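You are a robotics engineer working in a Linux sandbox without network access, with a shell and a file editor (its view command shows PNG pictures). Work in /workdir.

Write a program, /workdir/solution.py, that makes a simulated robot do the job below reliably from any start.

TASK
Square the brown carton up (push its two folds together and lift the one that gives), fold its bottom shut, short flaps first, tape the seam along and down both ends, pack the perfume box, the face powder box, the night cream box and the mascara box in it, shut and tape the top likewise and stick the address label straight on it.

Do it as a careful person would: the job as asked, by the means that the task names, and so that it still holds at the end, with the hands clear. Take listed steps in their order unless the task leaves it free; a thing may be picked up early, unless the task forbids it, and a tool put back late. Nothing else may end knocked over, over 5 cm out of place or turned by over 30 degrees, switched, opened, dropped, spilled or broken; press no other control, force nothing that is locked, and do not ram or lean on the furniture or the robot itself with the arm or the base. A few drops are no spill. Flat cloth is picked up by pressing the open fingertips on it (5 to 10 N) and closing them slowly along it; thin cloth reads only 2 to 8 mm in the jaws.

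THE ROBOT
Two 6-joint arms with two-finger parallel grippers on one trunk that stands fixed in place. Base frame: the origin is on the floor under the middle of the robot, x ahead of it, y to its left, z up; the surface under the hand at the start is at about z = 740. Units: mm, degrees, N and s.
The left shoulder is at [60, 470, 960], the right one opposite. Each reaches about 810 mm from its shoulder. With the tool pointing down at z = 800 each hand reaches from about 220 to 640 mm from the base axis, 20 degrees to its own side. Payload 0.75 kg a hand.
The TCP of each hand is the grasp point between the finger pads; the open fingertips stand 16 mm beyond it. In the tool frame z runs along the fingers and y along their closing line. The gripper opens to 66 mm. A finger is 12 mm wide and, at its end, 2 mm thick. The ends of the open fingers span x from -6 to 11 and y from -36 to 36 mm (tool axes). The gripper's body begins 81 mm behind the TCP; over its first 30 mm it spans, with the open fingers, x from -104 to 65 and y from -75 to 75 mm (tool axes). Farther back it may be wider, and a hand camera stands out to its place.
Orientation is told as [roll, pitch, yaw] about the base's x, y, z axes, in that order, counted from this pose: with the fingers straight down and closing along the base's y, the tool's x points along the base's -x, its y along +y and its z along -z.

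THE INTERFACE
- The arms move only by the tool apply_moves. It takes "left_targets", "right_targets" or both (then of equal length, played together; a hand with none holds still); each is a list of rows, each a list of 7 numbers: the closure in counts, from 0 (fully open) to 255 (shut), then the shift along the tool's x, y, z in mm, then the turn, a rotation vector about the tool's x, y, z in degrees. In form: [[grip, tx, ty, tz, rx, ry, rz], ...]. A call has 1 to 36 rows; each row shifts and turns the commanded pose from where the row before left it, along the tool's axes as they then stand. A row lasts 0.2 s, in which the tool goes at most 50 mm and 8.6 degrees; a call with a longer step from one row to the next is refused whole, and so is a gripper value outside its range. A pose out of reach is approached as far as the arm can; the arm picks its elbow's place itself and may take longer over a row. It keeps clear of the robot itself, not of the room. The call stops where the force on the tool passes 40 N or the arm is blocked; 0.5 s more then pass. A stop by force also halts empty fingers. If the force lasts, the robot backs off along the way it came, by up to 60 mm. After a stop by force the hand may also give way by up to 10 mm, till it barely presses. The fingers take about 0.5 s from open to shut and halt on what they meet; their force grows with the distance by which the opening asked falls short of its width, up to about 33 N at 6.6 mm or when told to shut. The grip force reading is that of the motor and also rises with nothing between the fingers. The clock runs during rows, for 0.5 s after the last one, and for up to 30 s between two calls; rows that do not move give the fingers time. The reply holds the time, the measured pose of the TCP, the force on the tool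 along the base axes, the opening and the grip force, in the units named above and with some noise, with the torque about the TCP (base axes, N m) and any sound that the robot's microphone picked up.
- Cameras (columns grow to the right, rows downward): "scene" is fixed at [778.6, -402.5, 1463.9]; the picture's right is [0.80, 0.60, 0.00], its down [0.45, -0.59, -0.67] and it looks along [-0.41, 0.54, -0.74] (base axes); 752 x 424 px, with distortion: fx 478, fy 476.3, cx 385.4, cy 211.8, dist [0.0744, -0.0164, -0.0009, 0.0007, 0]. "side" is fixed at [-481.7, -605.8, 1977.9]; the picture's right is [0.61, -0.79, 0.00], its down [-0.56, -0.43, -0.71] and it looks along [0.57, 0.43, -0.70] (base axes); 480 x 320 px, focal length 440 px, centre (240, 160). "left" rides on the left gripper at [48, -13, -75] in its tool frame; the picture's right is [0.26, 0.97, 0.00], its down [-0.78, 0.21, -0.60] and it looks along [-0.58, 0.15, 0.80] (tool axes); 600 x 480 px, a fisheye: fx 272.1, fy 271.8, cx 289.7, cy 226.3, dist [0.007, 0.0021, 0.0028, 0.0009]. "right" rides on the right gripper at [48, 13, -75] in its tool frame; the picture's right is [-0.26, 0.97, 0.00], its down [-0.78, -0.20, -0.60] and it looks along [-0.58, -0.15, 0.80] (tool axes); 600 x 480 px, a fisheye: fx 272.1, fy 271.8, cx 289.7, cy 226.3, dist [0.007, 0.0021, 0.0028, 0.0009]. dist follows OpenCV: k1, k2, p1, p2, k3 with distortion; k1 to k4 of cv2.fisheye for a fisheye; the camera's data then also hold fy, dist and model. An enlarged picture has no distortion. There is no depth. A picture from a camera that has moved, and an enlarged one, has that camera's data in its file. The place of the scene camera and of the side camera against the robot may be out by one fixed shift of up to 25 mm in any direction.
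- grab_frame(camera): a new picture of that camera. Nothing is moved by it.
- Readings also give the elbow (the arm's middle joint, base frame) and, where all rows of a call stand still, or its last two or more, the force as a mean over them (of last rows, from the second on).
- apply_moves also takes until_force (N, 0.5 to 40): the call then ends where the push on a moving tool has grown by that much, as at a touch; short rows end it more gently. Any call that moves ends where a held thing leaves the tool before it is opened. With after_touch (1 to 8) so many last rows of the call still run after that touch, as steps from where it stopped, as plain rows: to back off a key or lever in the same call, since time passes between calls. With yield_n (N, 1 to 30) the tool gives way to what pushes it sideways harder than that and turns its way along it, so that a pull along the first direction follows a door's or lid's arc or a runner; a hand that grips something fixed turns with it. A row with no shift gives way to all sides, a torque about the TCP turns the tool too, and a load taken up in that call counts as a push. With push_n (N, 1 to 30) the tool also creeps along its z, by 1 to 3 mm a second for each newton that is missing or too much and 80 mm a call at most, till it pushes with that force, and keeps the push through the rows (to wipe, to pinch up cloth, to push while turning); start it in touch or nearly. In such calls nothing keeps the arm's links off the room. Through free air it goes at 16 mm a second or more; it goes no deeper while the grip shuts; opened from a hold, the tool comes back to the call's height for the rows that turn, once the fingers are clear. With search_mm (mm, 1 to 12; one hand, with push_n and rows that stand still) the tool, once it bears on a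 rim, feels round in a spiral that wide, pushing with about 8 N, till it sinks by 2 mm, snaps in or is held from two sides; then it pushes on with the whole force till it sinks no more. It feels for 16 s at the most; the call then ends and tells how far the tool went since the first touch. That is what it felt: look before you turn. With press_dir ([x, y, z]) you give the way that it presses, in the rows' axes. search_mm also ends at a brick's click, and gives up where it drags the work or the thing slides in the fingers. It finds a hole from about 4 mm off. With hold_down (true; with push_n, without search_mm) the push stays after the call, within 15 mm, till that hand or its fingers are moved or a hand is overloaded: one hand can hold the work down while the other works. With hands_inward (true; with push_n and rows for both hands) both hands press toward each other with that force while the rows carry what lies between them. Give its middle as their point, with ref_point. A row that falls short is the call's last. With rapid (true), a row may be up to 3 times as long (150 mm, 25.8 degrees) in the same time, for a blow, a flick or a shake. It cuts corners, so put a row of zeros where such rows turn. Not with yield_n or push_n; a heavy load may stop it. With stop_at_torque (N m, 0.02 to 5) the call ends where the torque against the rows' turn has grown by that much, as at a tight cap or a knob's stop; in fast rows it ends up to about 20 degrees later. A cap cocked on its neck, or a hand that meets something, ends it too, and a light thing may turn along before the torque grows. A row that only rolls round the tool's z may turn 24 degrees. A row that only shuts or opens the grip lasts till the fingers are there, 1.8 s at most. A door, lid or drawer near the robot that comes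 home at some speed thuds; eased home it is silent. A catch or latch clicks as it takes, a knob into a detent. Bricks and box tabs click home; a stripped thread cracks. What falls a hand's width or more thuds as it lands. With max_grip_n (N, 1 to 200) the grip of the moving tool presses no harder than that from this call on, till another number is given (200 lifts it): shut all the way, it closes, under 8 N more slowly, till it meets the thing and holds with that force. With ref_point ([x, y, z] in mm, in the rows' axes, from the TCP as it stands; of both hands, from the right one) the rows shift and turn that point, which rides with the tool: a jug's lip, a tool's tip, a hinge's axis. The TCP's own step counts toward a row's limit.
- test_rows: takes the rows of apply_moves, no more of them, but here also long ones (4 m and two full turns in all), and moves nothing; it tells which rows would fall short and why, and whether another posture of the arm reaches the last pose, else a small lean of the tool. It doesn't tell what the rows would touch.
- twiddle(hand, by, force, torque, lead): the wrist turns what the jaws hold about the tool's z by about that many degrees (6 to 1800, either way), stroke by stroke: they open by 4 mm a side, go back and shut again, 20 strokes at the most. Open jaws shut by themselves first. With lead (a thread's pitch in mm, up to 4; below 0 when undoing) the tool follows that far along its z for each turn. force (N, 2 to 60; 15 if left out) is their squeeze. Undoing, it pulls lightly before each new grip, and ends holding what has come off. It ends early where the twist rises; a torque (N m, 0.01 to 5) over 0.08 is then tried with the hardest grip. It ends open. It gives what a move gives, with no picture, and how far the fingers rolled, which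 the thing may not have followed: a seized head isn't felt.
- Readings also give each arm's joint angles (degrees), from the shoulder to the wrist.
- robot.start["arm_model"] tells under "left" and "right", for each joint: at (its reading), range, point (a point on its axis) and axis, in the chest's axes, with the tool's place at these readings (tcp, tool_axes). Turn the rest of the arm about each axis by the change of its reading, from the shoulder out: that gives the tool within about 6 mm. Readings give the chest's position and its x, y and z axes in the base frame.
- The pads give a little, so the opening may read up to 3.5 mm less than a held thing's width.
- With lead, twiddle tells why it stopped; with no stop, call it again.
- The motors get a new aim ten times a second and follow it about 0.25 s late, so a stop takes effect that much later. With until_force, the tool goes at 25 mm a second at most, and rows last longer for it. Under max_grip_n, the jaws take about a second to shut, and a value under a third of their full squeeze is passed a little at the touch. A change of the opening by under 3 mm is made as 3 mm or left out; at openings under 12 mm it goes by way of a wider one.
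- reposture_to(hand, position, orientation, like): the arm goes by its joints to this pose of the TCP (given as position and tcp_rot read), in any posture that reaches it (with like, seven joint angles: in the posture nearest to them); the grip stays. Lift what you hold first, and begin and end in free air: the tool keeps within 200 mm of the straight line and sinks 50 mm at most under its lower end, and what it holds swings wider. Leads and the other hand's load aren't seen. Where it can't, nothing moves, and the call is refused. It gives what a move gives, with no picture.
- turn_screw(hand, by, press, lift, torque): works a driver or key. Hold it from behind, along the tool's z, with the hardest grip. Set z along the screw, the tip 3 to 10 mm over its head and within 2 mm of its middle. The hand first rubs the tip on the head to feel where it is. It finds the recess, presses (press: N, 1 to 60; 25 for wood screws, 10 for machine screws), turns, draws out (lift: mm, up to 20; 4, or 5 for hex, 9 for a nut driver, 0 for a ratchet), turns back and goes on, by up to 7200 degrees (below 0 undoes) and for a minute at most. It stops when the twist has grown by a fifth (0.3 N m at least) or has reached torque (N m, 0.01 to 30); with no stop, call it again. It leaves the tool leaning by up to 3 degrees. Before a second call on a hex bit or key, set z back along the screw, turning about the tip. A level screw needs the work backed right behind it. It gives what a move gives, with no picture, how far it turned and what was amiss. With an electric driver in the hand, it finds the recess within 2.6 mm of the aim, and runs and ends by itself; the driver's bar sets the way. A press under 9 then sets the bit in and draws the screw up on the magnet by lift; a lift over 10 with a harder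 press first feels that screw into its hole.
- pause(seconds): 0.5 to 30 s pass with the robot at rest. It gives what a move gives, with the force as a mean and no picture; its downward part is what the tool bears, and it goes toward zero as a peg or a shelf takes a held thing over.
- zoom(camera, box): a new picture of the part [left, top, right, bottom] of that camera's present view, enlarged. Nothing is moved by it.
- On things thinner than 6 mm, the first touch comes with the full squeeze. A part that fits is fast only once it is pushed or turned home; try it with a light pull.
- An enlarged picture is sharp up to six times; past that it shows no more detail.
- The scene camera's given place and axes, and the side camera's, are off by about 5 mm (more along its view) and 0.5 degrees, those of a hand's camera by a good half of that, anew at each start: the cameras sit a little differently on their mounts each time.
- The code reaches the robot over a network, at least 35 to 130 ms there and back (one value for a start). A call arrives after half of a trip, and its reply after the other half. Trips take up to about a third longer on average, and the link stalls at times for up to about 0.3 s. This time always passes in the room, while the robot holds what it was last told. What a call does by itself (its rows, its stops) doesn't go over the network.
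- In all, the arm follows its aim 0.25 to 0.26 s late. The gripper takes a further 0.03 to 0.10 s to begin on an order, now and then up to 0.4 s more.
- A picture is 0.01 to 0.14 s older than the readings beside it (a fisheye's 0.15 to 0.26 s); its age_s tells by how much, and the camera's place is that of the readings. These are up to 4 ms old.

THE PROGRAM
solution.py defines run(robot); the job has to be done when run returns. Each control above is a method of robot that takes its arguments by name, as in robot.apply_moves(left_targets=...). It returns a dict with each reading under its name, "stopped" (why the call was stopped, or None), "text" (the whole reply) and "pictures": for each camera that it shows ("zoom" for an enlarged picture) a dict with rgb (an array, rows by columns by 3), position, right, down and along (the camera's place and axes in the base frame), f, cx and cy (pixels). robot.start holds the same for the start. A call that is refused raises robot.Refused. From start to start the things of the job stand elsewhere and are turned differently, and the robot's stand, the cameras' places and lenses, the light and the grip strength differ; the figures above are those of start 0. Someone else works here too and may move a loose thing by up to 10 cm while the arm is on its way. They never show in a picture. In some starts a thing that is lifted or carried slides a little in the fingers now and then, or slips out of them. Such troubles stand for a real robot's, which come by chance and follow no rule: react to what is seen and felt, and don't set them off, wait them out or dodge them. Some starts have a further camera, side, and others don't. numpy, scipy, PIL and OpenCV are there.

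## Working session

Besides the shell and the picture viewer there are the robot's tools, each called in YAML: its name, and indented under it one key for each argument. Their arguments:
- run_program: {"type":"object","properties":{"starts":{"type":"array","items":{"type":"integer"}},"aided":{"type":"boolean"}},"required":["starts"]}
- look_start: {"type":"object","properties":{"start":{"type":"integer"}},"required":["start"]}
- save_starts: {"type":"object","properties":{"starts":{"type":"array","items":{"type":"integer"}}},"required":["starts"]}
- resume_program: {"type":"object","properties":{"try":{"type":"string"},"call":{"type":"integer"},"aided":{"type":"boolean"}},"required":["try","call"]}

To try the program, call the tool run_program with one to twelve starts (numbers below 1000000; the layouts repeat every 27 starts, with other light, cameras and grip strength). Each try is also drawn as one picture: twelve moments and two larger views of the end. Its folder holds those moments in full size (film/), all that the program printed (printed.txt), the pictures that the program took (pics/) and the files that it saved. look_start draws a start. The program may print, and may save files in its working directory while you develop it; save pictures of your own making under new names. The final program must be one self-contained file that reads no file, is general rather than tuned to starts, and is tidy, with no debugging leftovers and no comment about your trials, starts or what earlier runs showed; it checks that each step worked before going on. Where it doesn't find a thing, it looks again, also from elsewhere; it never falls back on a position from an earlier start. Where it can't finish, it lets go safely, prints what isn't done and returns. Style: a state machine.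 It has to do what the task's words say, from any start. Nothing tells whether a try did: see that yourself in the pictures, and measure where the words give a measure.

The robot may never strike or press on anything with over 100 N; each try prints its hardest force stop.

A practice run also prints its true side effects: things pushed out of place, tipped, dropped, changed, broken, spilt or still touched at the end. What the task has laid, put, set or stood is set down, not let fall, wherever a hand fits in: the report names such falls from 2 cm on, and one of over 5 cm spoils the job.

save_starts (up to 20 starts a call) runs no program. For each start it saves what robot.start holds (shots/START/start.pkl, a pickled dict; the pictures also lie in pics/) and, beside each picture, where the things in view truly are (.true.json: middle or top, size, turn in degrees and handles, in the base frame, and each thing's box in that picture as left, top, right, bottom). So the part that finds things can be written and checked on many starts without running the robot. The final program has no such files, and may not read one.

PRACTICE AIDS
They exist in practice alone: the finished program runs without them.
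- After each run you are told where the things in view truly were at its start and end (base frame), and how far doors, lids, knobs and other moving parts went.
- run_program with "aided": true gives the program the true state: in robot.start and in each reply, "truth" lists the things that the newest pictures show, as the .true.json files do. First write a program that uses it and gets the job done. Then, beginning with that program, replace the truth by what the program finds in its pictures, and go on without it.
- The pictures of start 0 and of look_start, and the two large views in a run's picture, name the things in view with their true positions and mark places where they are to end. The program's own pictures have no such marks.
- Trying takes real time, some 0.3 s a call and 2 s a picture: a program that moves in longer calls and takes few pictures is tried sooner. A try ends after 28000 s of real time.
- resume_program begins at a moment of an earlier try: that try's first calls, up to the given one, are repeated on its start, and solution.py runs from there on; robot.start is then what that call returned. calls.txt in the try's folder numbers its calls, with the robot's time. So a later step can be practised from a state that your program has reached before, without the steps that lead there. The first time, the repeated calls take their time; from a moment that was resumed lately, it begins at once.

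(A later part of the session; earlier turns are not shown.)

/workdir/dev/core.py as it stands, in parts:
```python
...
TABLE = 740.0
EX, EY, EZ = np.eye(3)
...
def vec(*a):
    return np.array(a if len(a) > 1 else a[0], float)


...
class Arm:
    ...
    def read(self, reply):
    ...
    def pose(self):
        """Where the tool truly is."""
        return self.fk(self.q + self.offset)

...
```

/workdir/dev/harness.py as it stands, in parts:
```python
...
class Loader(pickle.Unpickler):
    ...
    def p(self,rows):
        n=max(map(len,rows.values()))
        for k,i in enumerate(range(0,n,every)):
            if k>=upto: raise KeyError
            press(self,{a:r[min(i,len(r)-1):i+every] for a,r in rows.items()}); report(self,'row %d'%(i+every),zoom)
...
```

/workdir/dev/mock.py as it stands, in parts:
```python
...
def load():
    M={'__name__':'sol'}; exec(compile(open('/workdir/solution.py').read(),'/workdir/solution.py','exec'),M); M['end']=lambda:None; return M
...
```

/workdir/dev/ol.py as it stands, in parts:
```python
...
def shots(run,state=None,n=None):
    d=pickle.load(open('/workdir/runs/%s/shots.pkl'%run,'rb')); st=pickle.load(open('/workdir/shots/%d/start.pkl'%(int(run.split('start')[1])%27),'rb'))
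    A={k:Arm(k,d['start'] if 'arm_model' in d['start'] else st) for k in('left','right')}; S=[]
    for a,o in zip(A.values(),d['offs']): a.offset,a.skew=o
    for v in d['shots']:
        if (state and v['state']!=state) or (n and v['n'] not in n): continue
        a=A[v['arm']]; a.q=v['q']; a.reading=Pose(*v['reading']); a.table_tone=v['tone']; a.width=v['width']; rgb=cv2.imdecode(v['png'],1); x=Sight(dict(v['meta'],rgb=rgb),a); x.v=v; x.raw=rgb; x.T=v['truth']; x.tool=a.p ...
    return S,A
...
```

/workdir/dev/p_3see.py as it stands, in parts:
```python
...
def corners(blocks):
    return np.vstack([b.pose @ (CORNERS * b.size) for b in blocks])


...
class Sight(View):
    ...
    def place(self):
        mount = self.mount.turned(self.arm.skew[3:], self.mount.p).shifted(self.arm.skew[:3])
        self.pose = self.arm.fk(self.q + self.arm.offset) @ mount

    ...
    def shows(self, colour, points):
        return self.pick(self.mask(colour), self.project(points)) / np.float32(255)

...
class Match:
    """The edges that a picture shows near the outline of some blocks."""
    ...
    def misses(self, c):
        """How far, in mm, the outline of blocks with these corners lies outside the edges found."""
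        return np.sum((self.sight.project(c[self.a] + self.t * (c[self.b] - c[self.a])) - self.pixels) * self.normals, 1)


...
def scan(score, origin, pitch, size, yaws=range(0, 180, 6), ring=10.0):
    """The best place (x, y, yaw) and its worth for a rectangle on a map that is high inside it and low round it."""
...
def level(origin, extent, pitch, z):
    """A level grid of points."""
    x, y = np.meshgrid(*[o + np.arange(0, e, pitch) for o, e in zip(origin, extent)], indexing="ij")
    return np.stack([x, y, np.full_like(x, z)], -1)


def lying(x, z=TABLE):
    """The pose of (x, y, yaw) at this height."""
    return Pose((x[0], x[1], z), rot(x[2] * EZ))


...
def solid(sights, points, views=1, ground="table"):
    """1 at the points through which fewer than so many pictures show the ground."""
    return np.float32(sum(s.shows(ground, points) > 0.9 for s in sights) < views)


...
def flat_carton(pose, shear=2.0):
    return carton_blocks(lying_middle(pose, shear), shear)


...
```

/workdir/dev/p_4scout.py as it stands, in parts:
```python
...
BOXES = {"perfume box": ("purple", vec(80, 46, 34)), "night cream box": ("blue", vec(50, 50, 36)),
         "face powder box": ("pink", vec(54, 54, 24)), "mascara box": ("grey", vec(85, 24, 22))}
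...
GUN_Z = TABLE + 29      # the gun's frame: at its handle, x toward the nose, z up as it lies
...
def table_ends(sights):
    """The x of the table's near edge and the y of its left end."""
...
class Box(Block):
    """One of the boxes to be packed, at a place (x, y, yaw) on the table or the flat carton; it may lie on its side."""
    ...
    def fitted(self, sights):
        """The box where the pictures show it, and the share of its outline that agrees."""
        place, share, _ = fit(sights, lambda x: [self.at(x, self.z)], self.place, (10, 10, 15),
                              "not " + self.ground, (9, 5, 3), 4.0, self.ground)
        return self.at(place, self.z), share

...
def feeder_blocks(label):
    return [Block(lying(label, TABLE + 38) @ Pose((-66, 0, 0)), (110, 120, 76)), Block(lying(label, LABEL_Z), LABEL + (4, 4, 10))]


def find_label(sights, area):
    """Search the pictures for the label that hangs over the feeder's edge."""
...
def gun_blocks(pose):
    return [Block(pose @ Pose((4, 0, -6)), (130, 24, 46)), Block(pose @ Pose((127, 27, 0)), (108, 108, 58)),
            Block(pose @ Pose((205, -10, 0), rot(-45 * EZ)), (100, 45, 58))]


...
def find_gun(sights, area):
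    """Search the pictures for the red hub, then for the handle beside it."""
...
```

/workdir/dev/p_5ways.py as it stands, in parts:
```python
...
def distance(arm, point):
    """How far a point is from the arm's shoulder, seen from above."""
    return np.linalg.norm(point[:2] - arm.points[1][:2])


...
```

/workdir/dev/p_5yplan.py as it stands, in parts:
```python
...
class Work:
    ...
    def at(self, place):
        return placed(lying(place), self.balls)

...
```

```bash
cd /workdir; cat dev/offjob.py dev/ol.py dev/harness.py; ls runs | tail -40; du -sh runs; df -h /workdir | tail -1
```

```text
"""offline job from a recorded survey: job=offjob('073_start6')"""
exec(open('/workdir/dev/ol.py').read())
def offjob(run):
    S,A=shots(run,'survey')
    class RB: start=pickle.load(open('/workdir/shots/%d/start.pkl'%(int(run.split('start')[1])%27),'rb'))
    j=Job(RB)
    for a in j.rig.arms: a.offset,a.skew=A[a.name].offset,A[a.name].skew; a.q_goal=PARK.copy()
    for s in S: s.place()
    j.flat=vec(list(map(float,[l for l in open('/workdir/runs/%s/printed.txt'%run) if l.startswith('flat')][0].split('[')[1].split(']')[0].split())))
    j.sights=S; j.room.blocks.update(things=None,poster=None); j.find_things(); return j
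def topview(j,extra=()):
    P=level((150,-500),(650,1250),2.,TABLE+10); im=np.full(P.shape[:2]+(3,),200,np.uint8); im[P[...,0]<j.plan.edge]=120
    for n,b in j.room.blocks.items():
        if n!='table': im[(b.distance(P.reshape(-1,3))<0).reshape(P.shape[:2])]={'carton':(90,150,200),'gun':(0,0,200),'feeder':(40,40,40),'clutter':(0,120,0)}.get(n,(200,0,200))
    px=lambda p:tuple(np.int32((vec(p[:2])-(150,-500))/2)[::-1].tolist())
    for b in j.plan.busy:
        if b[2]-b[3]<TABLE+45: cv2.circle(im,px(b),0,(255,0,0),-1)
    for x,(a,b) in [(j.plan.station,(100,70)),(j.plan.square,(116,170))]+list(extra): cv2.polylines(im,[np.int32([px(lying(x)@(u*a,v*b,0)) for u,v in((1,1),(1,-1),(-1,-1),(-1,1))])],True,(0,255,255),1)
    return im[::-1,::-1].copy()
"""offline: exec this, then S,A=shots('073_start12')"""
import pickle,sys,glob,time,json
exec(open('/workdir/dev/core.py').read())
for f in sorted(glob.glob('/workdir/dev/p_*.py')): exec(open(f).read())
np.set_printoptions(precision=1,suppress=True,linewidth=200)
def shots(run,state=None,n=None):
    d=pickle.load(open('/workdir/runs/%s/shots.pkl'%run,'rb')); st=pickle.load(open('/workdir/shots/%d/start.pkl'%(int(run.split('start')[1])%27),'rb'))
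    A={k:Arm(k,d['start'] if 'arm_model' in d['start'] else st) for k in('left','right')}; S=[]
    for a,o in zip(A.values(),d['offs']): a.offset,a.skew=o
    for v in d['shots']:
        if (state and v['state']!=state) or (n and v['n'] not in n): continue
        a=A[v['arm']]; a.q=v['q']; a.reading=Pose(*v['reading']); a.table_tone=v['tone']; a.width=v['width']; rgb=cv2.imdecode(v['png'],1); x=Sight(dict(v['meta'],rgb=rgb),a); x.v=v; x.raw=rgb; x.T=v['truth']; x.tool=a.pose; S.append(x)
    return S,A
def alltruth(S):
    T={}
    for s in S: T.update(s.T)
    return T
def overlay(s,blocks,m=None,k=1.5):
    im=cv2.resize(s.raw[...,::-1],None,fx=k,fy=k,interpolation=cv2.INTER_CUBIC); a,b,t,_=s.rim(blocks,3); c=corners(blocks)
    for p in s.project(c[a]+t*(c[b]-c[a])): cv2.circle(im,tuple(np.int32((p+.5)*k-.5)),1,(255,255,0),-1)
    if m is not None:
        for p in m.pixels: cv2.circle(im,tuple(np.int32((p+.5)*k-.5)),1,(0,255,0),-1)
    cv2.putText(im,str(s.v['n']),(3,14),0,.5,(0,255,255),1)
    return im
def ortho(v,F,u0,u1,v0,v1,S=3,step=20):
    u,w=np.meshgrid(np.arange(u0*S,u1*S)/S,np.arange(v1*S,v0*S,-1)/S)
    im=v.pick(v.raw,v.project(F@np.stack([u,w,0*u],-1)))[...,::-1].copy()
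    for a in range(u0,u1,step): cv2.line(im,((a-u0)*S,0),((a-u0)*S,9999),(255,255,0),1); cv2.putText(im,str(a),((a-u0)*S,14),0,.35,(255,255,255))
    for a in range(v0,v1,step): cv2.line(im,(0,(v1-a)*S),(9999,(v1-a)*S),(255,255,0),1); cv2.putText(im,str(a),(4,(v1-a)*S),0,.35,(255,255,255))
    return im
def sheet(ims,cols,name='/workdir/v/a.png'):
    h,w=max(i.shape[0] for i in ims),max(i.shape[1] for i in ims); ims=[np.pad(i,((0,h-i.shape[0]),(0,w-i.shape[1]),(0,0))) for i in ims]; ims+=[0*ims[0]]*(-len(ims)%cols)
    cv2.imwrite(name,np.vstack([np.hstack(ims[i:i+cols]) for i in range(0,len(ims),cols)]))


# ---- dev only
import pickle, time, os, glob, io, traceback
np.set_printoptions(precision=1,suppress=True,linewidth=220)
Pose.__repr__=lambda s:'%s z%s y%s'%(s.p.round(1),(s.R[:,2]*100).round(),(s.R[:,1]*100).round())
class Dev:
    """wraps the robot: counts calls, keeps pictures and truth"""
    def __init__(s,robot): s.r=robot; s.start=robot.start; s.Refused=robot.Refused; s.n=0; s.T={}; s.shots=[]; s.heard=[]; s.t=0; s.said=[]
    def __getattr__(s,k):
        f=getattr(s.r,k)
        def call(**a):
            s.n+=1; r=f(**a); s.t=r.get('time_s',s.t)
            if r.get('pictures') and r.get('truth'): s.last={t['name'].replace('brown carton','c'):t for t in r['truth']}; s.T.update(s.last)
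            s.heard+=[l.replace('heard: ','') for l in r.get('text','').split('\n') if l.startswith('heard')]
            if r.get('stopped'): print('   [%d stop: %s]'%(s.n,str(r['stopped'])[:70]))
            return r
        return call
class Saver(pickle.Pickler):
    def persistent_id(s,o):
        if isinstance(o,type) and globals().get(o.__name__) is o: return o.__name__
        if isinstance(o,Dev): return 'DEV'
class Loader(pickle.Unpickler):
    def persistent_load(s,k): return globals()[k]
_sight=Sight.__init__
def sight(self,picture,arm):
    _sight(self,picture,arm)
    self.png,self.meta,self.w=cv2.imencode('.png',picture['rgb'])[1],{k:v for k,v in picture.items() if k!='rgb'},arm.width
    if 'DEV' in globals(): DEV.shots.append(dict(n=DEV.n,state=JOB.state,arm=arm.name,q=arm.q.copy(),reading=(arm.reading.p,arm.reading.R),offset=arm.offset.copy(),skew=arm.skew.copy(),width=arm.width,tone=arm.table_tone,
        meta={k:v for k,v in picture.items() if k!='rgb'},png=self.png,truth=getattr(DEV,'last',{})))
Sight.__init__=sight
def _get(s): return s.png,s.meta,s.arm,s.q,s.mount,s.hidden.astype(bool).tobytes()[:0],s.w
def _set(s,v): s.later=v
def wake(s):
    png,meta,arm,q,mount,_,w=s.later; keep=arm.q,arm.width; arm.q,arm.width=q,w; _sight(s,dict(meta,rgb=cv2.imdecode(png,1)),arm); arm.q,arm.width=keep; s.mount=mount; s.place(); s.png,s.meta,s.w=png,meta,w
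Sight.__getstate__=_get; Sight.__setstate__=_set
def heard():
    h=DEV.heard[:]; DEV.heard.clear(); return h
def TT(cams=('scene','side')):
    T={}
    for c in cams:
        try: DEV.last={}; DEV.grab_frame(camera=c); T.update(DEV.last)
        except DEV.Refused: pass
        if sum(k.startswith('c ') for k in T)>6: break
    return T
def szoom(P,half=50,cam='scene'):
    u,v=JOB.views[cam].project(vec(P)); w,h=(752,424) if cam=='scene' else (480,320); u=np.clip(u,half*1.3,w-half*1.3); v=np.clip(v,half,h-half)
    DEV.last={}; DEV.zoom(camera=cam,box=[int(u-half*1.3),int(v-half),int(u+half*1.3),int(v+half)]); return DEV.last
CP={'left wall':(101.7,0,0),'right wall':(-101.7,0,0),'back wall':(0,71.7,0)}
CV={'left bottom flap':(100,0,-42),'right bottom flap':(-100,0,-42),'left top flap':(100,0,42),'right top flap':(-100,0,42),
    'front bottom flap':(0,-70,-46),'back bottom flap':(0,70,-46),'front top flap':(0,-70,46),'back top flap':(0,70,46)}
def cpose(T):
    A=[];B=[]
    for k,p in CP.items():
        if 'c '+k in T: A.append(p);B.append(T['c '+k]['centre'])
    for k,p in CV.items():
        if 'c '+k in T: A.append(p);B.append(T['c '+k]['pivot'])
    if 'c' in T: A.append((0,-71.7,0));B.append(T['c']['centre'])
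    if len(A)<3: return Pose()
    A=vec(A);B=vec(B); R=Rotation.align_vectors(B-B.mean(0),A-A.mean(0))[0].as_matrix()
    return Pose(B.mean(0)-R@A.mean(0),R)
def flaps(T): return ' '.join('%s=%d'%(''.join(w[0] for w in n.split()[1:3]),round(float(str(t['now']).split()[0]))) for n,t in sorted(T.items()) if 'now' in t and n.startswith('c '))
def tell(tag='',T=None):
    T=TT() if T is None else T; c=cpose(T); print('  T',tag,c.p.round(),'hd %.1f up %.2f'%(wrap(place_of(c)[2],180),c.R[2,2]),flaps(T),*heard())
    return T
def truecarton(job,T):
    c=cpose(T)
    if c.R[:,2]@job.carton.R[:,2]<0: c=c@Pose(R=rot((180,0,0)))
    if c.R[:,0]@job.carton.R[:,0]<0: c=c@Pose(R=rot((0,0,180)))
    return c
def check_carton(job,T=None):
    T=T or TT(); d=job.carton.inv()@truecarton(job,T); print('  true-seen',d.p,rotvec(d.R),flaps(T))
def report(job,tag,zoom=0):
    T=TT(('side',))
    if len(T)<9: T=TT(('scene',))|T
    if zoom: szoom(job.carton.p+(0,0,50),zoom)
    d=job.carton.inv()@truecarton(job,T); k='b' if not job.turned else 't'
    print('  R',tag,'moved',d.p.round(),rotvec(d.R).round(),*[w for w in flaps(T).split() if w[1]==k or w[:2]=='lw'],*[a.name[0]+' %s F%s w%.1f'%((job.carton.R.T@(a.pose.p-a.goal.p)).round(),(job.carton.R.T@a.force).round(),a.width) for a in job.rig.arms if a.pose.p[2]<TABLE+300],*heard())
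def snapshot(job):
    b=io.BytesIO(); Saver(b).dump(job); pickle.dump((DEV.n,DEV.t,job.state,np.r_[job.left.q,job.right.q],job.start_id),open('snap_%03d.key'%DEV.n,'wb')); open('snap_%03d.job'%DEV.n,'wb').write(b.getvalue())
def restore(robot):
    q=np.r_[robot.start['left_joint angles'],robot.start['right_joint angles']][[0,1,3,4,5,6,7,8,10,11,12,13]] if 'left_joint angles' in robot.start else None
    best=None
    for f in sorted(glob.glob('/workdir/runs/*/snap_*.key'))[::-1]:
        n,t,state,qq,sid=pickle.load(open(f,'rb')); d=abs(t-robot.start['time_s'])*.3+np.abs(q-qq).sum()
        if best is None or d<best[0]-.01: best=d,f,n,t
    print('restored',best); DEV.n,DEV.t=best[2:]
    job=Loader(open(best[1][:-3]+'job','rb')).load()
    for k,v in Job(DEV).__dict__.items() if 'arm_model' in robot.start else (('troubles',Counter()),('taken',{}),('strokes',0),('holding',dict.fromkeys(job.rig.arms))):
        if k not in job.__dict__: setattr(job,k,dict.fromkeys(job.rig.arms) if k=='holding' else v)
    job.__dict__.pop('gun_grip',None)
    if job.state=='tape': job.state='start_tape'
    if not hasattr(job,'to_do'): job.to_do=[]
    if not hasattr(job.rig,'heard'): job.rig.heard=Counter()
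    if not hasattr(job,'stance'): job.stance=Pose(ON_FLAPS*EZ)
    if hasattr(job,'plan'): job.plan.__dict__.pop('slide',None)
    for x in getattr(job,'sights',[]): wake(x)
    if hasattr(job,'gun') and not hasattr(job,'gun_home'): job.gun_home=job.gun
    if not hasattr(job,'piles'): job.piles=Counter()
    if not hasattr(job,'boxes'): job.boxes={}
    for n,b in list(job.boxes.items()):
        if isinstance(b,Pose): job.note_box(Box(n,place_of(b),b.p[2]))
    for a in job.rig.arms:
        if not hasattr(a,'friction'): a.friction=vec(0.1, 0.65, 0.39, 0.14, 0.17, 0.17)
    return job
END=None; FIRST=None; LOUD=False
def before(job): pass
def after(job): pass
def run(robot):
    global DEV,JOB
    DEV=Dev(robot)
    if robot.start['time_s']>1: JOB=restore(robot); JOB.rig.note(robot.start)
    else:
        JOB=Job(DEV); JOB.start_id=0; JOB.views={k:View(v) for k,v in robot.start['pictures'].items()}
        for v in JOB.views.values(): v.rgb=None
    if FIRST: JOB.state=FIRST
    try:
        before(JOB)
        while JOB.state!=END and JOB.state!='done':
            t0=time.process_time(); print('== %s (call %d, %.0f s)'%(JOB.state,DEV.n,DEV.t))
            if hasattr(JOB,'advance'): JOB.advance()
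            else: JOB.state=getattr(JOB,JOB.state)()
            JOB.rig.note(DEV.pause(seconds=.5)); snapshot(JOB); after(JOB)
            if time.process_time()-t0>15: print('   cpu',round(time.process_time()-t0))
        print('== end at %s (call %d, %.0f s)'%(JOB.state,DEV.n,DEV.t),len(JOB.to_do),'to do')
    except Exception: print(''.join(l for l in traceback.format_exc().splitlines(1) if '^' not in l and '~~' not in l)[-600:],'call',DEV.n)
    pickle.dump(dict(shots=DEV.shots,start={k:v for k,v in robot.start.items() if k!='pictures'},offs=[(a.offset,a.skew) for a in JOB.rig.arms]),open('shots.pkl','wb')); print('-'*2100)
def chop(every=4,zoom=0,upto=99):
    """report inside Job.press"""
    press=Job.press
    def p(self,rows):
        n=max(map(len,rows.values()))
        for k,i in enumerate(range(0,n,every)):
            if k>=upto: raise KeyError
            press(self,{a:r[min(i,len(r)-1):i+every] for a,r in rows.items()}); report(self,'row %d'%(i+every),zoom)
    Job.press=p
def trueroller(job,T):
    t=T.get('red tape gun')
    if not t or not t.get('handles'): return None
    h,c=job.carton.inv()@vec([t['handles'][0],t['centre']]); d=c-h; a=np.degrees(np.arctan2(-d[2],-d[0]))
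    e=gun_at(0,0,0).R@vec(93.4,17.2,0); al=a-np.degrees(np.arctan2(-e[2],-e[0]))
    r=c-gun_at(0,0,al)@vec(93.4,17.2,0); r[1]=c[1]+d[1]*1.45
    return np.r_[r,wrap(al)]
def I(v): return '('+' '.join('%d'%round(x) for x in np.ravel(v))+')'
def gunrep(job,key,zoom=0):
    T=dict(getattr(DEV,'last',{})); L=job.left; G=job.carton.inv()@L.pose@slipped(job.slip).inv(); t=trueroller(job,T)
    F=vec(key[3],0,key[4])-job.carton.R.T@(L.pose@job.gun_grip.inv()@ROLLER-L.goal@job.gun_grip.inv()@ROLLER)/(5.5 if key[2]>50 else 3.2,3,2.5 if key[2]>50 else 4.5)
    print('  G',I(key),'seen',I([*(G@ROLLER),np.degrees(np.arctan2(-G.R[2,0],-G.R[0,0]))]),'true',t is not None and I(t),'F %.1f %.1f'%(F[0],F[2]),'w',L.width,'slip',I(job.slip[[0,2,4,5]]),round(job.share*100),*heard())
    if zoom: szoom(job.carton@G@ROLLER,zoom)
def labelrep(job,tag,half=22):
    R=job.right; P=R.pose@vec(4,0,25) if tag not in('out','L off','end') else job.carton@LABEL_PLACE.p
    T={}
    for c in ('scene','side'):
        try: T.update(szoom(P,half if c=='scene' else half*.7,c))
        except Exception: pass
    t=T.get('address label'); print('  L',tag,'w',R.width,t and ('in tool',R.pose.inv()@vec(t['centre']),'on carton',job.carton.inv()@vec(t['centre']),'yaw %.1f'%wrap(t['yaw']-place_of(job.carton)[2]),'tilt',t['tilt'],t['size'],t.get('foot_top_z')),'dev',(R.pose.p-R.goal.p).round(),R.force,*heard())

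def packrep(job,box):
    s=job.scout.shot(job.left); t=getattr(DEV,'last',{}).get(box.name); b,share=box.fitted([s])
    top=box.foot@level(-box.size[:2]*.4,box.size[:2]*.8,3.,box.size[2])
    print('  P',box.name,'colour %.2f'%s.shows(box.colour,top).mean(),'fit',b.place-box.place,round(share,2),t and ('true',box.pose.inv()@vec(t['centre']),t['tilt']),*heard())
115_start77
116_start77
117_start77
118_start27
118_start31
118_start39
118_start56
118_start57
118_start59
118_start77
118_start79
119_start39
120_start81
120_start84
120_start86
120_start88
120_start89
120_start90
120_start91
120_start92
120_start93
120_start94
120_start95
120_start96
121_start84
121_start86
121_start89
121_start90
121_start94
121_start95
122_start90
123_start90
124_start100
124_start101
124_start102
124_start103
124_start117
124_start121
124_start97
124_start98
8.9G	runs
/dev/vda        252G   11G   71G  13% /
```

```bash
cd /workdir; cat dev/p_3see.py; nproc; free -g; ls -la runs/*/shots.pkl | awk '{print $5,$9}' | awk '$1>8e6' | wc -l
```

```text
# ---------------------------------------------------------------- seeing

ANY = (-9, 9)
COLOURS = {    # ranges of warmth, greenness and brightness, as logarithms against the table's
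    "table": ((-0.1, 0.1), (-0.05, 0.05), (-0.9, 0.35)),
    "card": ((0.55, 1.6), (-0.1, 0.2), (-1.6, 9)),
    "purple": ((-0.15, 0.33), (-9, -0.25), (-2, 9)),
    "pink": ((0.25, 0.75), (-0.55, -0.08), (-0.8, 9)),
    "blue": ((-9, -0.25), (-0.25, 0.02), (-2, 9)),
    "grey": ((0.11, 0.5), (-0.1, 0.06), ANY),
    "dark": ((-0.4, 0.6), (-0.2, 0.2), (-9, -0.6)),
    "white": ((0.13, 0.45), (-0.08, 0.05), (0.1, 9)),
    "red": ((0.75, 9), (-9, -0.22), (-2, 9)),
    "reddish": ((0.42, 9), (-9, -0.09), (-3, 9)),
    "orange": ((1.02, 9), (-0.2, 0.4), (-1.6, 9))}
CORNERS = vec([(x, y, z) for x in (-0.5, 0.5) for y in (-0.5, 0.5) for z in (-0.5, 0.5)])
EDGES = np.array([(i, i | bit) for i in range(8) for bit in (1, 2, 4) if not i & bit])


def corners(blocks):
    return np.vstack([b.pose @ (CORNERS * b.size) for b in blocks])


def hits(blocks, eye, points):
    """Which of the rays from the eye through these points meet a block."""
    met = np.zeros(len(points), bool)
    for b in blocks:
        start, way = (eye - b.pose.p) @ b.pose.R, (points - eye) @ b.pose.R + 1e-9
        t = (b.size / 2 * vec(-1, 1)[:, None, None] - start) / way
        met |= np.maximum(t.min(0).max(1), 0) < t.max(0).min(1)
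    return met


class Sight(View):
    """A hand camera's picture, sorted by colour; its place follows the arm's calibration."""

    def __init__(self, picture, arm):
        super().__init__(picture)
        self.arm, self.q, self.mount = arm, arm.q, arm.reading.inv() @ self.pose
        self.rgb = cv2.GaussianBlur(self.rgb.astype(np.float32), (0, 0), 0.7)
        tone = np.log(self.rgb + 4) @ np.float32([[1, -0.5, 1 / 3], [0, 1, 1 / 3], [-1, -0.5, 1 / 3]])
        bluish = cv2.inRange(tone, (-0.5, -0.04, 4.3), (-0.13, 0.09, 5.6)) > 0
        if bluish.mean() > 0.02:
            arm.table_tone = np.median(tone[bluish], 0)
        self.tone = tone - arm.table_tone.astype(np.float32)
        self.masks = {}
        self.hidden = np.zeros(self.rgb.shape[:2], np.uint8)
        for finger in (fingers(arm.width)[side::2, :3] for side in (0, 1)):
            outline = cv2.convexHull(np.int32(self.project(finger, self.mount)))
            cv2.polylines(cv2.fillConvexPoly(self.hidden, outline, 1), [outline], True, 1, 12)
        self.place()

    def place(self):
        mount = self.mount.turned(self.arm.skew[3:], self.mount.p).shifted(self.arm.skew[:3])
        self.pose = self.arm.fk(self.q + self.arm.offset) @ mount

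    def mask(self, colour):
        """255 where the picture has this colour; "not table" is all but the table."""
        if colour.startswith("not "):
            return ~self.mask(colour[4:])
        if colour not in self.masks:
            self.masks[colour] = cv2.inRange(self.tone, *zip(*COLOURS[colour]))
        return self.masks[colour]

    def shows(self, colour, points):
        return self.pick(self.mask(colour), self.project(points)) / np.float32(255)

    def rim(self, blocks, pitch):
        """Points on the blocks' outline as seen from here: (corner, corner, share) and the outward directions."""
        c = corners(blocks)
        ends = (EDGES + 8 * np.arange(len(blocks))[:, None, None]).reshape(-1, 2)
        counts = (np.linalg.norm(c[ends[:, 0]] - c[ends[:, 1]], axis=1) / pitch).astype(int)
        a, b = np.repeat(ends, counts, axis=0).T
        t = np.concatenate([(np.arange(n) + 0.5) / max(n, 1) for n in counts])[:, None]
        points = c[a] + t * (c[b] - c[a])
        side = np.cross(c[b] - c[a], points - self.pose.p)
        side /= np.linalg.norm(side, axis=1, keepdims=True) + 1e-9
        met = [hits(blocks, self.pose.p, points + d * side) for d in (-0.2, 0.2)]
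        keep = met[0] != met[1]
        keep[keep] = ~hits(blocks, self.pose.p, points[keep] + (5 * np.where(met[0], 1, -1)[:, None] * side)[keep])
        return a[keep], b[keep], t[keep], (np.where(met[0], 1, -1)[:, None] * side)[keep]


class Match:
    """The edges that a picture shows near the outline of some blocks."""

    def __init__(self, sight, blocks, colour, reach, pitch=5.0, behind="table"):
        a, b, t, outward = sight.rim(blocks, pitch)
        c = corners(blocks)
        points = c[a] + t * (c[b] - c[a])
        self.sight, self.doubts = sight, 0
        self.a, self.b, self.t, self.pixels, self.normals = a[:0], b[:0], t[:0], np.zeros((0, 2)), np.zeros((0, 2))
        if not len(a):
            return
        pixels = sight.project(points)
        per_mm = sight.project(points + outward) - pixels
        along = sight.project(points + 1e-3 * (c[b] - c[a])) - pixels
        normal = along[:, ::-1] * (1, -1) / (np.linalg.norm(along, axis=1, keepdims=True) + 1e-12)
        scale = np.sum(per_mm * normal, 1, keepdims=True)
        normal, scale = normal * np.sign(scale), np.abs(scale) + 1e-6
        steps = np.linspace(-1, 1, 41)
        line = pixels[:, None] + (np.maximum(reach * scale, 2.5) * steps)[..., None] * normal[:, None]

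        def beside(image, px):
            return sight.pick(image, line + px * normal[:, None])

        inside, outside = beside(sight.mask(colour), -2.5), beside(sight.mask(behind), 3)
        step = np.linalg.norm(beside(sight.rgb, -1) - beside(sight.rgb, 1), axis=-1)
        strength = step * (inside > 127) * (outside > 127) * (1 - 0.5 * steps ** 2)
        best = strength.argmax(1)
        near = step ** 4 * (np.abs(line - line[np.arange(len(a)), best][:, None]).max(-1) < 1.6) + 1e-9
        size = sight.rgb.shape[1::-1]
        seen = np.all((line[:, [0, -1]] > 4) & (line[:, [0, -1]] < vec(size) - 4), axis=(1, 2))
        seen &= sight.pick(sight.hidden, pixels) == 0
        found = seen & (strength.max(1) > 12)
        self.doubts = np.sum(seen & ~found & (beside(sight.mask(behind), -3)[:, 20] > 127))
        if not colour.startswith("not "):
            self.doubts += np.sum(seen & ~found & (beside(sight.mask(colour), 3)[:, 20] > 127))
        self.a, self.b, self.t = a[found], b[found], t[found]
        self.pixels = (np.sum(line * near[..., None], 1) / near.sum(1, keepdims=True))[found]
        self.normals = (normal / scale)[found]

    def misses(self, c):
        """How far, in mm, the outline of blocks with these corners lies outside the edges found."""
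        return np.sum((self.sight.project(c[self.a] + self.t * (c[self.b] - c[self.a])) - self.pixels) * self.normals, 1)


def softened(misses, scale):
    """Residuals in which what lies far off counts little."""
    return np.sign(misses) * scale * np.sqrt(np.log1p((misses / scale) ** 2))


def fit(sights, shape, guess, spread, colour, reaches=(10, 6, 3), pitch=5.0, behind="table"):
    """Fit the numbers of shape(numbers), a list of blocks, to the pictures.

    Returns them, the share of the visible outline that agrees, and their standard errors."""
    x, guess, spread = vec(guess), vec(guess), vec(spread)
    for reach in reaches:
        matches = [Match(s, shape(x), colour, reach, pitch, behind) for s in sights]

        def residuals(x):
            c = corners(shape(x))
            return np.concatenate([softened(m.misses(c), reach / 3) / 3 for m in matches] + [(x - guess) / spread])

        result = least_squares(residuals, x, x_scale=spread, diff_step=None, max_nfev=8, xtol=1e-4, ftol=1e-3)
        x = result.x
    misses = np.abs(np.concatenate([m.misses(corners(shape(x))) for m in matches]))
    share = np.sum(misses < 2.2) / (len(misses) + sum(m.doubts for m in matches) + 3)
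    return x, share, np.sqrt(np.diag(np.linalg.inv(result.jac.T @ result.jac)))


def scan(score, origin, pitch, size, yaws=range(0, 180, 6), ring=10.0):
    """The best place (x, y, yaw) and its worth for a rectangle on a map that is high inside it and low round it."""
    n = int(np.hypot(*size) / 2 / pitch + ring / pitch) + 1
    grid = np.stack(np.meshgrid(*[np.arange(-n, n + 1) * pitch] * 2, indexing="ij"), -1)
    best = (-np.inf, None)
    for yaw in yaws:
        out = (np.abs(grid @ rot(yaw * EZ)[:2, :2]) - vec(size) / 2).max(-1)
        inner, band = out < 0, (out > 2) & (out < 2 + ring)
        worth = cv2.filter2D(score, -1, np.float32(inner / inner.sum() - 0.5 * band / band.sum()), borderType=cv2.BORDER_CONSTANT)
        at = np.unravel_index(worth.argmax(), worth.shape)
        if worth[at] > best[0]:
            best = worth[at], vec(*(vec(origin[:2]) + pitch * vec(at)), yaw)
    return best[1], best[0]


def level(origin, extent, pitch, z):
    """A level grid of points."""
    x, y = np.meshgrid(*[o + np.arange(0, e, pitch) for o, e in zip(origin, extent)], indexing="ij")
    return np.stack([x, y, np.full_like(x, z)], -1)


def lying(x, z=TABLE):
    """The pose of (x, y, yaw) at this height."""
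    return Pose((x[0], x[1], z), rot(x[2] * EZ))


def place_of(pose):
    """The (x, y, yaw) of a level pose."""
    return vec(*pose.p[:2], np.degrees(np.arctan2(pose.R[1, 0], pose.R[0, 0])))


def solid(sights, points, views=1, ground="table"):
    """1 at the points through which fewer than so many pictures show the ground."""
    return np.float32(sum(s.shows(ground, points) > 0.9 for s in sights) < views)


# ---------------------------------------------------------------- the carton

LENGTH, WIDTH, FLAP, CARD, SLIT = 200.0, 140.0, 70.0, 4.0, 6.0
LONG_HINGE, SHORT_HINGE = 46.0, 42.0      # from the middle of a wall to the hinges of its flaps


def carton_blocks(pose, shear=90.0, up=(0, 0, 0, 0), down=(0, 0, 0, 0)):
    """The walls and flaps of the carton; its x runs along the long walls and its z along the tube.

    The flaps' angles go round it: right (-y), far (+x), left, near."""
    slant = vec(cosd(shear), sind(shear), 0) * WIDTH / 2
    hinges = [-EX * LENGTH / 2 - slant, EX * LENGTH / 2 - slant, EX * LENGTH / 2 + slant, -EX * LENGTH / 2 + slant]
    blocks = []
    for i, (a, b) in enumerate(zip(hinges, hinges[1:] + hinges[:1])):
        along, length, half = unit(b - a), (LENGTH, WIDTH)[i % 2], (LONG_HINGE, SHORT_HINGE)[i % 2]
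        wall = pose @ Pose((a + b) / 2, np.stack([along, cross(EZ, along), EZ], 1))
        blocks.append(Block(wall @ Pose((0, -1.7, 0)), (length, CARD, 2 * half)))
        for end, angle in ((1, up[i]), (-1, down[i])):
            flap = wall @ Pose((0, 0, end * half), rot(-end * angle * EX))
            blocks.append(Block(flap @ Pose((0, -1.7, end * FLAP / 2)), (length - SLIT, CARD, FLAP)))
    return blocks


def lying_middle(pose, shear):
    """The middle of the carton that lies on a long wall, bottom flaps toward -x, upper long wall toward -y."""
    return pose @ Pose((0, WIDTH / 2 * (1 - cosd(shear)), 3.7 + WIDTH / 2 * sind(shear)), np.stack([EY, -EZ, -EX], 1))


def flat_carton(pose, shear=2.0):
    return carton_blocks(lying_middle(pose, shear), shear)


def flap_edges(sight, frame):
    """Where along this level frame's x the folded short flaps end, lit card against the dim gap: (near, far)."""
    points = frame @ level((-62, 8), (124.5, 26), 0.5, 0)
    yellow = np.maximum(sight.pick(sight.rgb, sight.project(points)) @ (0, 1, -1), 0).mean(1)
    step, along = (yellow[8:] - yellow[:-8]) / (yellow.max() + 3), np.arange(-60, 60.5, 0.5)
    found = [step * side * (side * along > -10) for side in (-1, 1)]
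    return vec([along[edge > 0.8 * edge.max()].mean() if edge.max() > 0.2 else np.nan for edge in found])


def tape_shown(sights, carton, leg):
    """Whether the pictures show tape at each place up the near end, along the seam and down the far end."""
    end, lid = LENGTH / 2 + CARD, LONG_HINGE + CARD
    depths = np.linspace(16, leg, 4)
    places = [(-end, lid - d, -EX) for d in depths[::-1]] + [(s, lid, EZ) for s in range(-88, 89, 16)] + [(end, lid - d, EX) for d in depths]
    shown = []
    for s, z, normal in places:
        points = carton @ vec([(s, y, z) for y in (-10, -5, 5, 10, -50, -40, 40, 50)])
        tones = [v.pick(v.tone, v.project(points))[:, :2] for v in sights if v.shows("card", points[4:]).min() > 0.5
                 and unit(v.pose.p - points[0]) @ carton.R @ normal > 0.25]
        shown.append(max([np.linalg.norm((tone[:4].mean(0) - tone[4:].mean(0)) * (1, 2)) for tone in tones] + [0]))
    print("   tape", *(100 * vec(shown)).astype(int))  # DEV
    return vec(shown) > 0.075
2
               total        used        free      shared  buff/cache   available
Mem:               3           0           3           0           0           3
Swap:              0           0           0
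41
```

```bash
cd /workdir; cat > dev/cands.py <<'E'
exec(open('/workdir/dev/ol.py').read())
import os
def truth_of(run):
    T={}
    for f in glob.glob('/workdir/shots/%d/**/*.true.json'%(int(run.split('start')[1])%27),recursive=True):
        d=json.load(open(f)); 
        for t in (d if isinstance(d,list) else d.get('things',[])): T[t['name']]=t
    return T
for run in sys.argv[1:]:
    try: S,A=shots(run,'survey')
    except Exception as e: print(run,'bad',e); continue
    if len(S)<15: continue
    for s in S: s.place()
    T={}
    for s in S: T.update(s.T)
    flat=vec(list(map(float,[l for l in open('/workdir/runs/%s/printed.txt'%run) if l.startswith('flat')][0].split('[')[1].split(']')[0].split())))
    edge,end=table_ends(S); area=vec(edge+8,end-1080),vec(520,1070)
    others=flat_carton(lying(flat))+gun_blocks(lying(find_gun(S,area)[0],GUN_Z))+feeder_blocks(find_label(S,area)[0])
    tall=solid(S,level(*area,3.,TABLE+20),2)*solid(S,level(*area,3.,TABLE+50),2)*solid(S,level(*area,3.,TABLE+85),2)
    dt=distance_transform_edt(tall==0)*3
    for name in BOXES:
        self=Box(name); points=level(*area,3.0,self.pose.p[2]); sights=S
        votes=np.mean([s.shows(self.colour,points) for s in sights],0)
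        body,above=(solid(sights,p)*solid(sights,p,1,self.ground) for p in (points,points+(self.size[2]/2+32)*EZ))
        for block in others: body*=block.distance(points*(1,1,0)+(0,0,block.pose.p[2]))>4
        score=body*(1-above)*(0.3+np.minimum(2*votes,1)); keep=None
        tr=[t for k,t in T.items() if name in k]; tr=vec(tr[0]['centre']) if tr else vec(0,0,0)
        for _ in range(4):
            g,w=scan(np.float32(score),area[0],3.0,self.size[:2]); guess=self.at(g)
            box,share=max((guess.at(guess.place+(0,0,turn)).fitted(sights) for turn in (0,30,-30)),key=lambda f:f[1])
            d=box.distance(points); inside=d<0; ring=(d>8)&(d<22); ok=np.linalg.norm(box.place[:2]-tr[:2])<12
            ms=[Match(s,[box],'not table',3,4.) for s in sights]; n=sum(np.sum(np.abs(m.misses(corners([box])))<2.2) for m in ms)
            print(run,name.split()[0],'TRUE' if ok else 'false',box.place.round(),'share %.2f worth %.2f votes %.2f body %.2f ring %.2f tall %d n %d'%(share,w,votes[inside].mean(),body[inside].mean(),solid(sights,points)[ring].mean(),dt[inside].min(),n),flush=True)
            if ok: keep=box
            score[guess.distance(points)<5]=0
        if keep: others=others+[keep]
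E
R=$(ls -la runs/*/shots.pkl | awk '$5>8e6{print $9}' | cut -d/ -f2 | sort -r | head -36); echo $R
(export OMP_NUM_THREADS=1 OPENBLAS_NUM_THREADS=1; echo $R | tr ' ' '\n' | xargs -P2 -n1 python3 dev/cands.py > /tmp/cands.txt 2>&1 &) ; sleep 120; cat /tmp/cands.txt | head -40
```

```text
124_start98 124_start97 124_start121 124_start117 124_start103 124_start102 124_start101 124_start100 121_start95 121_start94 121_start90 121_start89 121_start86 121_start84 119_start39 118_start59 118_start39 118_start27 117_start77 115_start57 115_start56 111_start79 111_start77 111_start69 111_start59 111_start57 111_start56 111_start31 111_start27 110_start31 110_start29 110_start27 107_start22 106_start4 106_start18 106_start12
124_start98 perfume TRUE [398. 294. 162.] share 0.92 worth 1.11 votes 0.46 body 1.00 ring 0.00 tall 0 n 665
124_start97 perfume TRUE [388. 300.  13.] share 0.89 worth 0.96 votes 0.40 body 1.00 ring 0.00 tall 101 n 594
124_start98 perfume false [ 424. -302.   67.] share 0.49 worth 0.22 votes 0.00 body 0.79 ring 0.00 tall 0 n 268
124_start97 perfume false [762. -90. 168.] share 0.69 worth 0.24 votes 0.00 body 1.00 ring 0.58 tall 0 n 119
124_start98 perfume false [571. 293. 118.] share 0.62 worth 0.19 votes 0.00 body 0.68 ring 0.01 tall 0 n 472
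124_start97 perfume false [ 373. -284.   53.] share 0.48 worth 0.23 votes 0.00 body 0.78 ring 0.03 tall 4 n 293
124_start98 perfume false [ 467. -197.  138.] share 0.37 worth 0.17 votes 0.00 body 0.55 ring 0.02 tall 90 n 293
124_start97 perfume false [584. 251.  67.] share 0.56 worth 0.20 votes 0.00 body 0.65 ring 0.00 tall 99 n 520
124_start98 night TRUE [578. 281.  31.] share 0.98 worth 1.18 votes 0.51 body 1.00 ring 0.00 tall 0 n 752
124_start97 night TRUE [578. 238.  69.] share 0.85 worth 1.23 votes 0.69 body 0.99 ring 0.00 tall 100 n 723
124_start98 night false [ 431. -288.   61.] share 0.63 worth 0.25 votes 0.00 body 1.00 ring 0.07 tall 8 n 301
124_start97 night false [773. -91.  77.] share 0.66 worth 0.25 votes 0.00 body 1.00 ring 0.62 tall 0 n 109
124_start98 night false [ 481. -199.   24.] share 0.17 worth 0.16 votes 0.00 body 0.55 ring 0.09 tall 103 n 107
124_start97 night false [ 383. -274.   51.] share 0.58 worth 0.25 votes 0.00 body 1.00 ring 0.04 tall 6 n 328
124_start98 night false [ 776. -180.   70.] share 0.49 worth 0.15 votes 0.00 body 0.99 ring 0.69 tall 0 n 129
124_start97 night false [ 792. -321.   43.] share 0.47 worth 0.21 votes 0.00 body 0.37 ring 0.32 tall 30 n 58
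124_start98 face TRUE [ 430. -292.   63.] share 0.93 worth 1.02 votes 0.40 body 1.00 ring 0.00 tall 3 n 496
124_start97 face TRUE [ 382. -277.   52.] share 0.90 worth 1.09 votes 0.46 body 1.00 ring 0.00 tall 3 n 554
124_start97 face false [788. -93.  79.] share 0.67 worth 0.25 votes 0.00 body 1.00 ring 0.58 tall 0 n 91
124_start98 face false [ 475. -210.  -40.] share 0.40 worth 0.16 votes 0.00 body 0.48 ring 0.08 tall 95 n 225
124_start97 face false [ 783. -330.    2.] share 0.38 worth 0.17 votes 0.00 body 0.63 ring 0.33 tall 27 n 49
124_start98 face false [ 783. -192.   -2.] share 0.59 worth 0.13 votes 0.00 body 0.91 ring 0.60 tall 0 n 131
124_start97 face false [ 756. -101.  -21.] share 0.24 worth 0.15 votes 0.00 body 0.78 ring 0.60 tall 0 n 40
124_start98 face false [785. 193.   1.] share 0.72 worth 0.07 votes 0.00 body 1.00 ring 0.55 tall 0 n 187
124_start97 mascara TRUE [ 563. -272.   96.] share 0.79 worth 1.06 votes 0.56 body 0.89 ring 0.00 tall 51 n 484
124_start98 mascara TRUE [ 476. -189.  135.] share 0.80 worth 1.23 votes 0.69 body 0.96 ring 0.07 tall 87 n 533
124_start97 mascara false [ 785. -107.  168.] share 0.66 worth 1.05 votes 0.65 body 1.00 ring 0.45 tall 0 n 121
124_start98 mascara false [ 769. -195.   91.] share 0.62 worth 0.78 votes 0.70 body 0.72 ring 0.63 tall 0 n 151
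124_start97 mascara false [806. -81.  66.] share 0.55 worth 1.00 votes 0.60 body 1.00 ring 0.73 tall 0 n 55
124_start98 mascara false [768. 197.  77.] share 0.47 worth 0.33 votes 0.67 body 0.80 ring 0.41 tall 0 n 106
124_start97 mascara false [757. 278.  76.] share 0.77 worth 0.72 votes 0.66 body 1.00 ring 0.59 tall 0 n 222
124_start98 mascara false [477. 403.  19.] share 0.54 worth 0.28 votes 0.31 body 0.22 ring 0.47 tall 0 n 115
124_start121 perfume TRUE [351. 382.  86.] share 0.92 worth 1.02 votes 0.42 body 1.00 ring 0.00 tall 0 n 674
124_start117 perfume TRUE [357. 376. 149.] share 0.96 worth 1.20 votes 0.49 body 1.00 ring 0.02 tall 33 n 800
124_start121 perfume false [ 324. -138.   95.] share 0.54 worth 0.24 votes 0.00 body 0.78 ring 0.01 tall 117 n 309
124_start117 perfume false [628. 283. 169.] share 0.56 worth 0.22 votes 0.00 body 0.71 ring 0.00 tall 39 n 673
124_start121 perfume false [461. 361.  55.] share 0.51 worth 0.20 votes 0.00 body 0.67 ring 0.04 tall 0 n 434
124_start117 perfume false [422.  -0. 161.] share 0.44 worth 0.21 votes 0.00 body 0.73 ring 0.08 tall 48 n 409
124_start121 perfume false [ 349. -328.   88.] share 0.25 worth 0.19 votes 0.12 body 0.44 ring 0.09 tall 0 n 62
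124_start117 perfume false [315. -45.  70.] share 0.25 worth 0.17 votes 0.00 body 0.57 ring 0.00 tall 115 n 199
```

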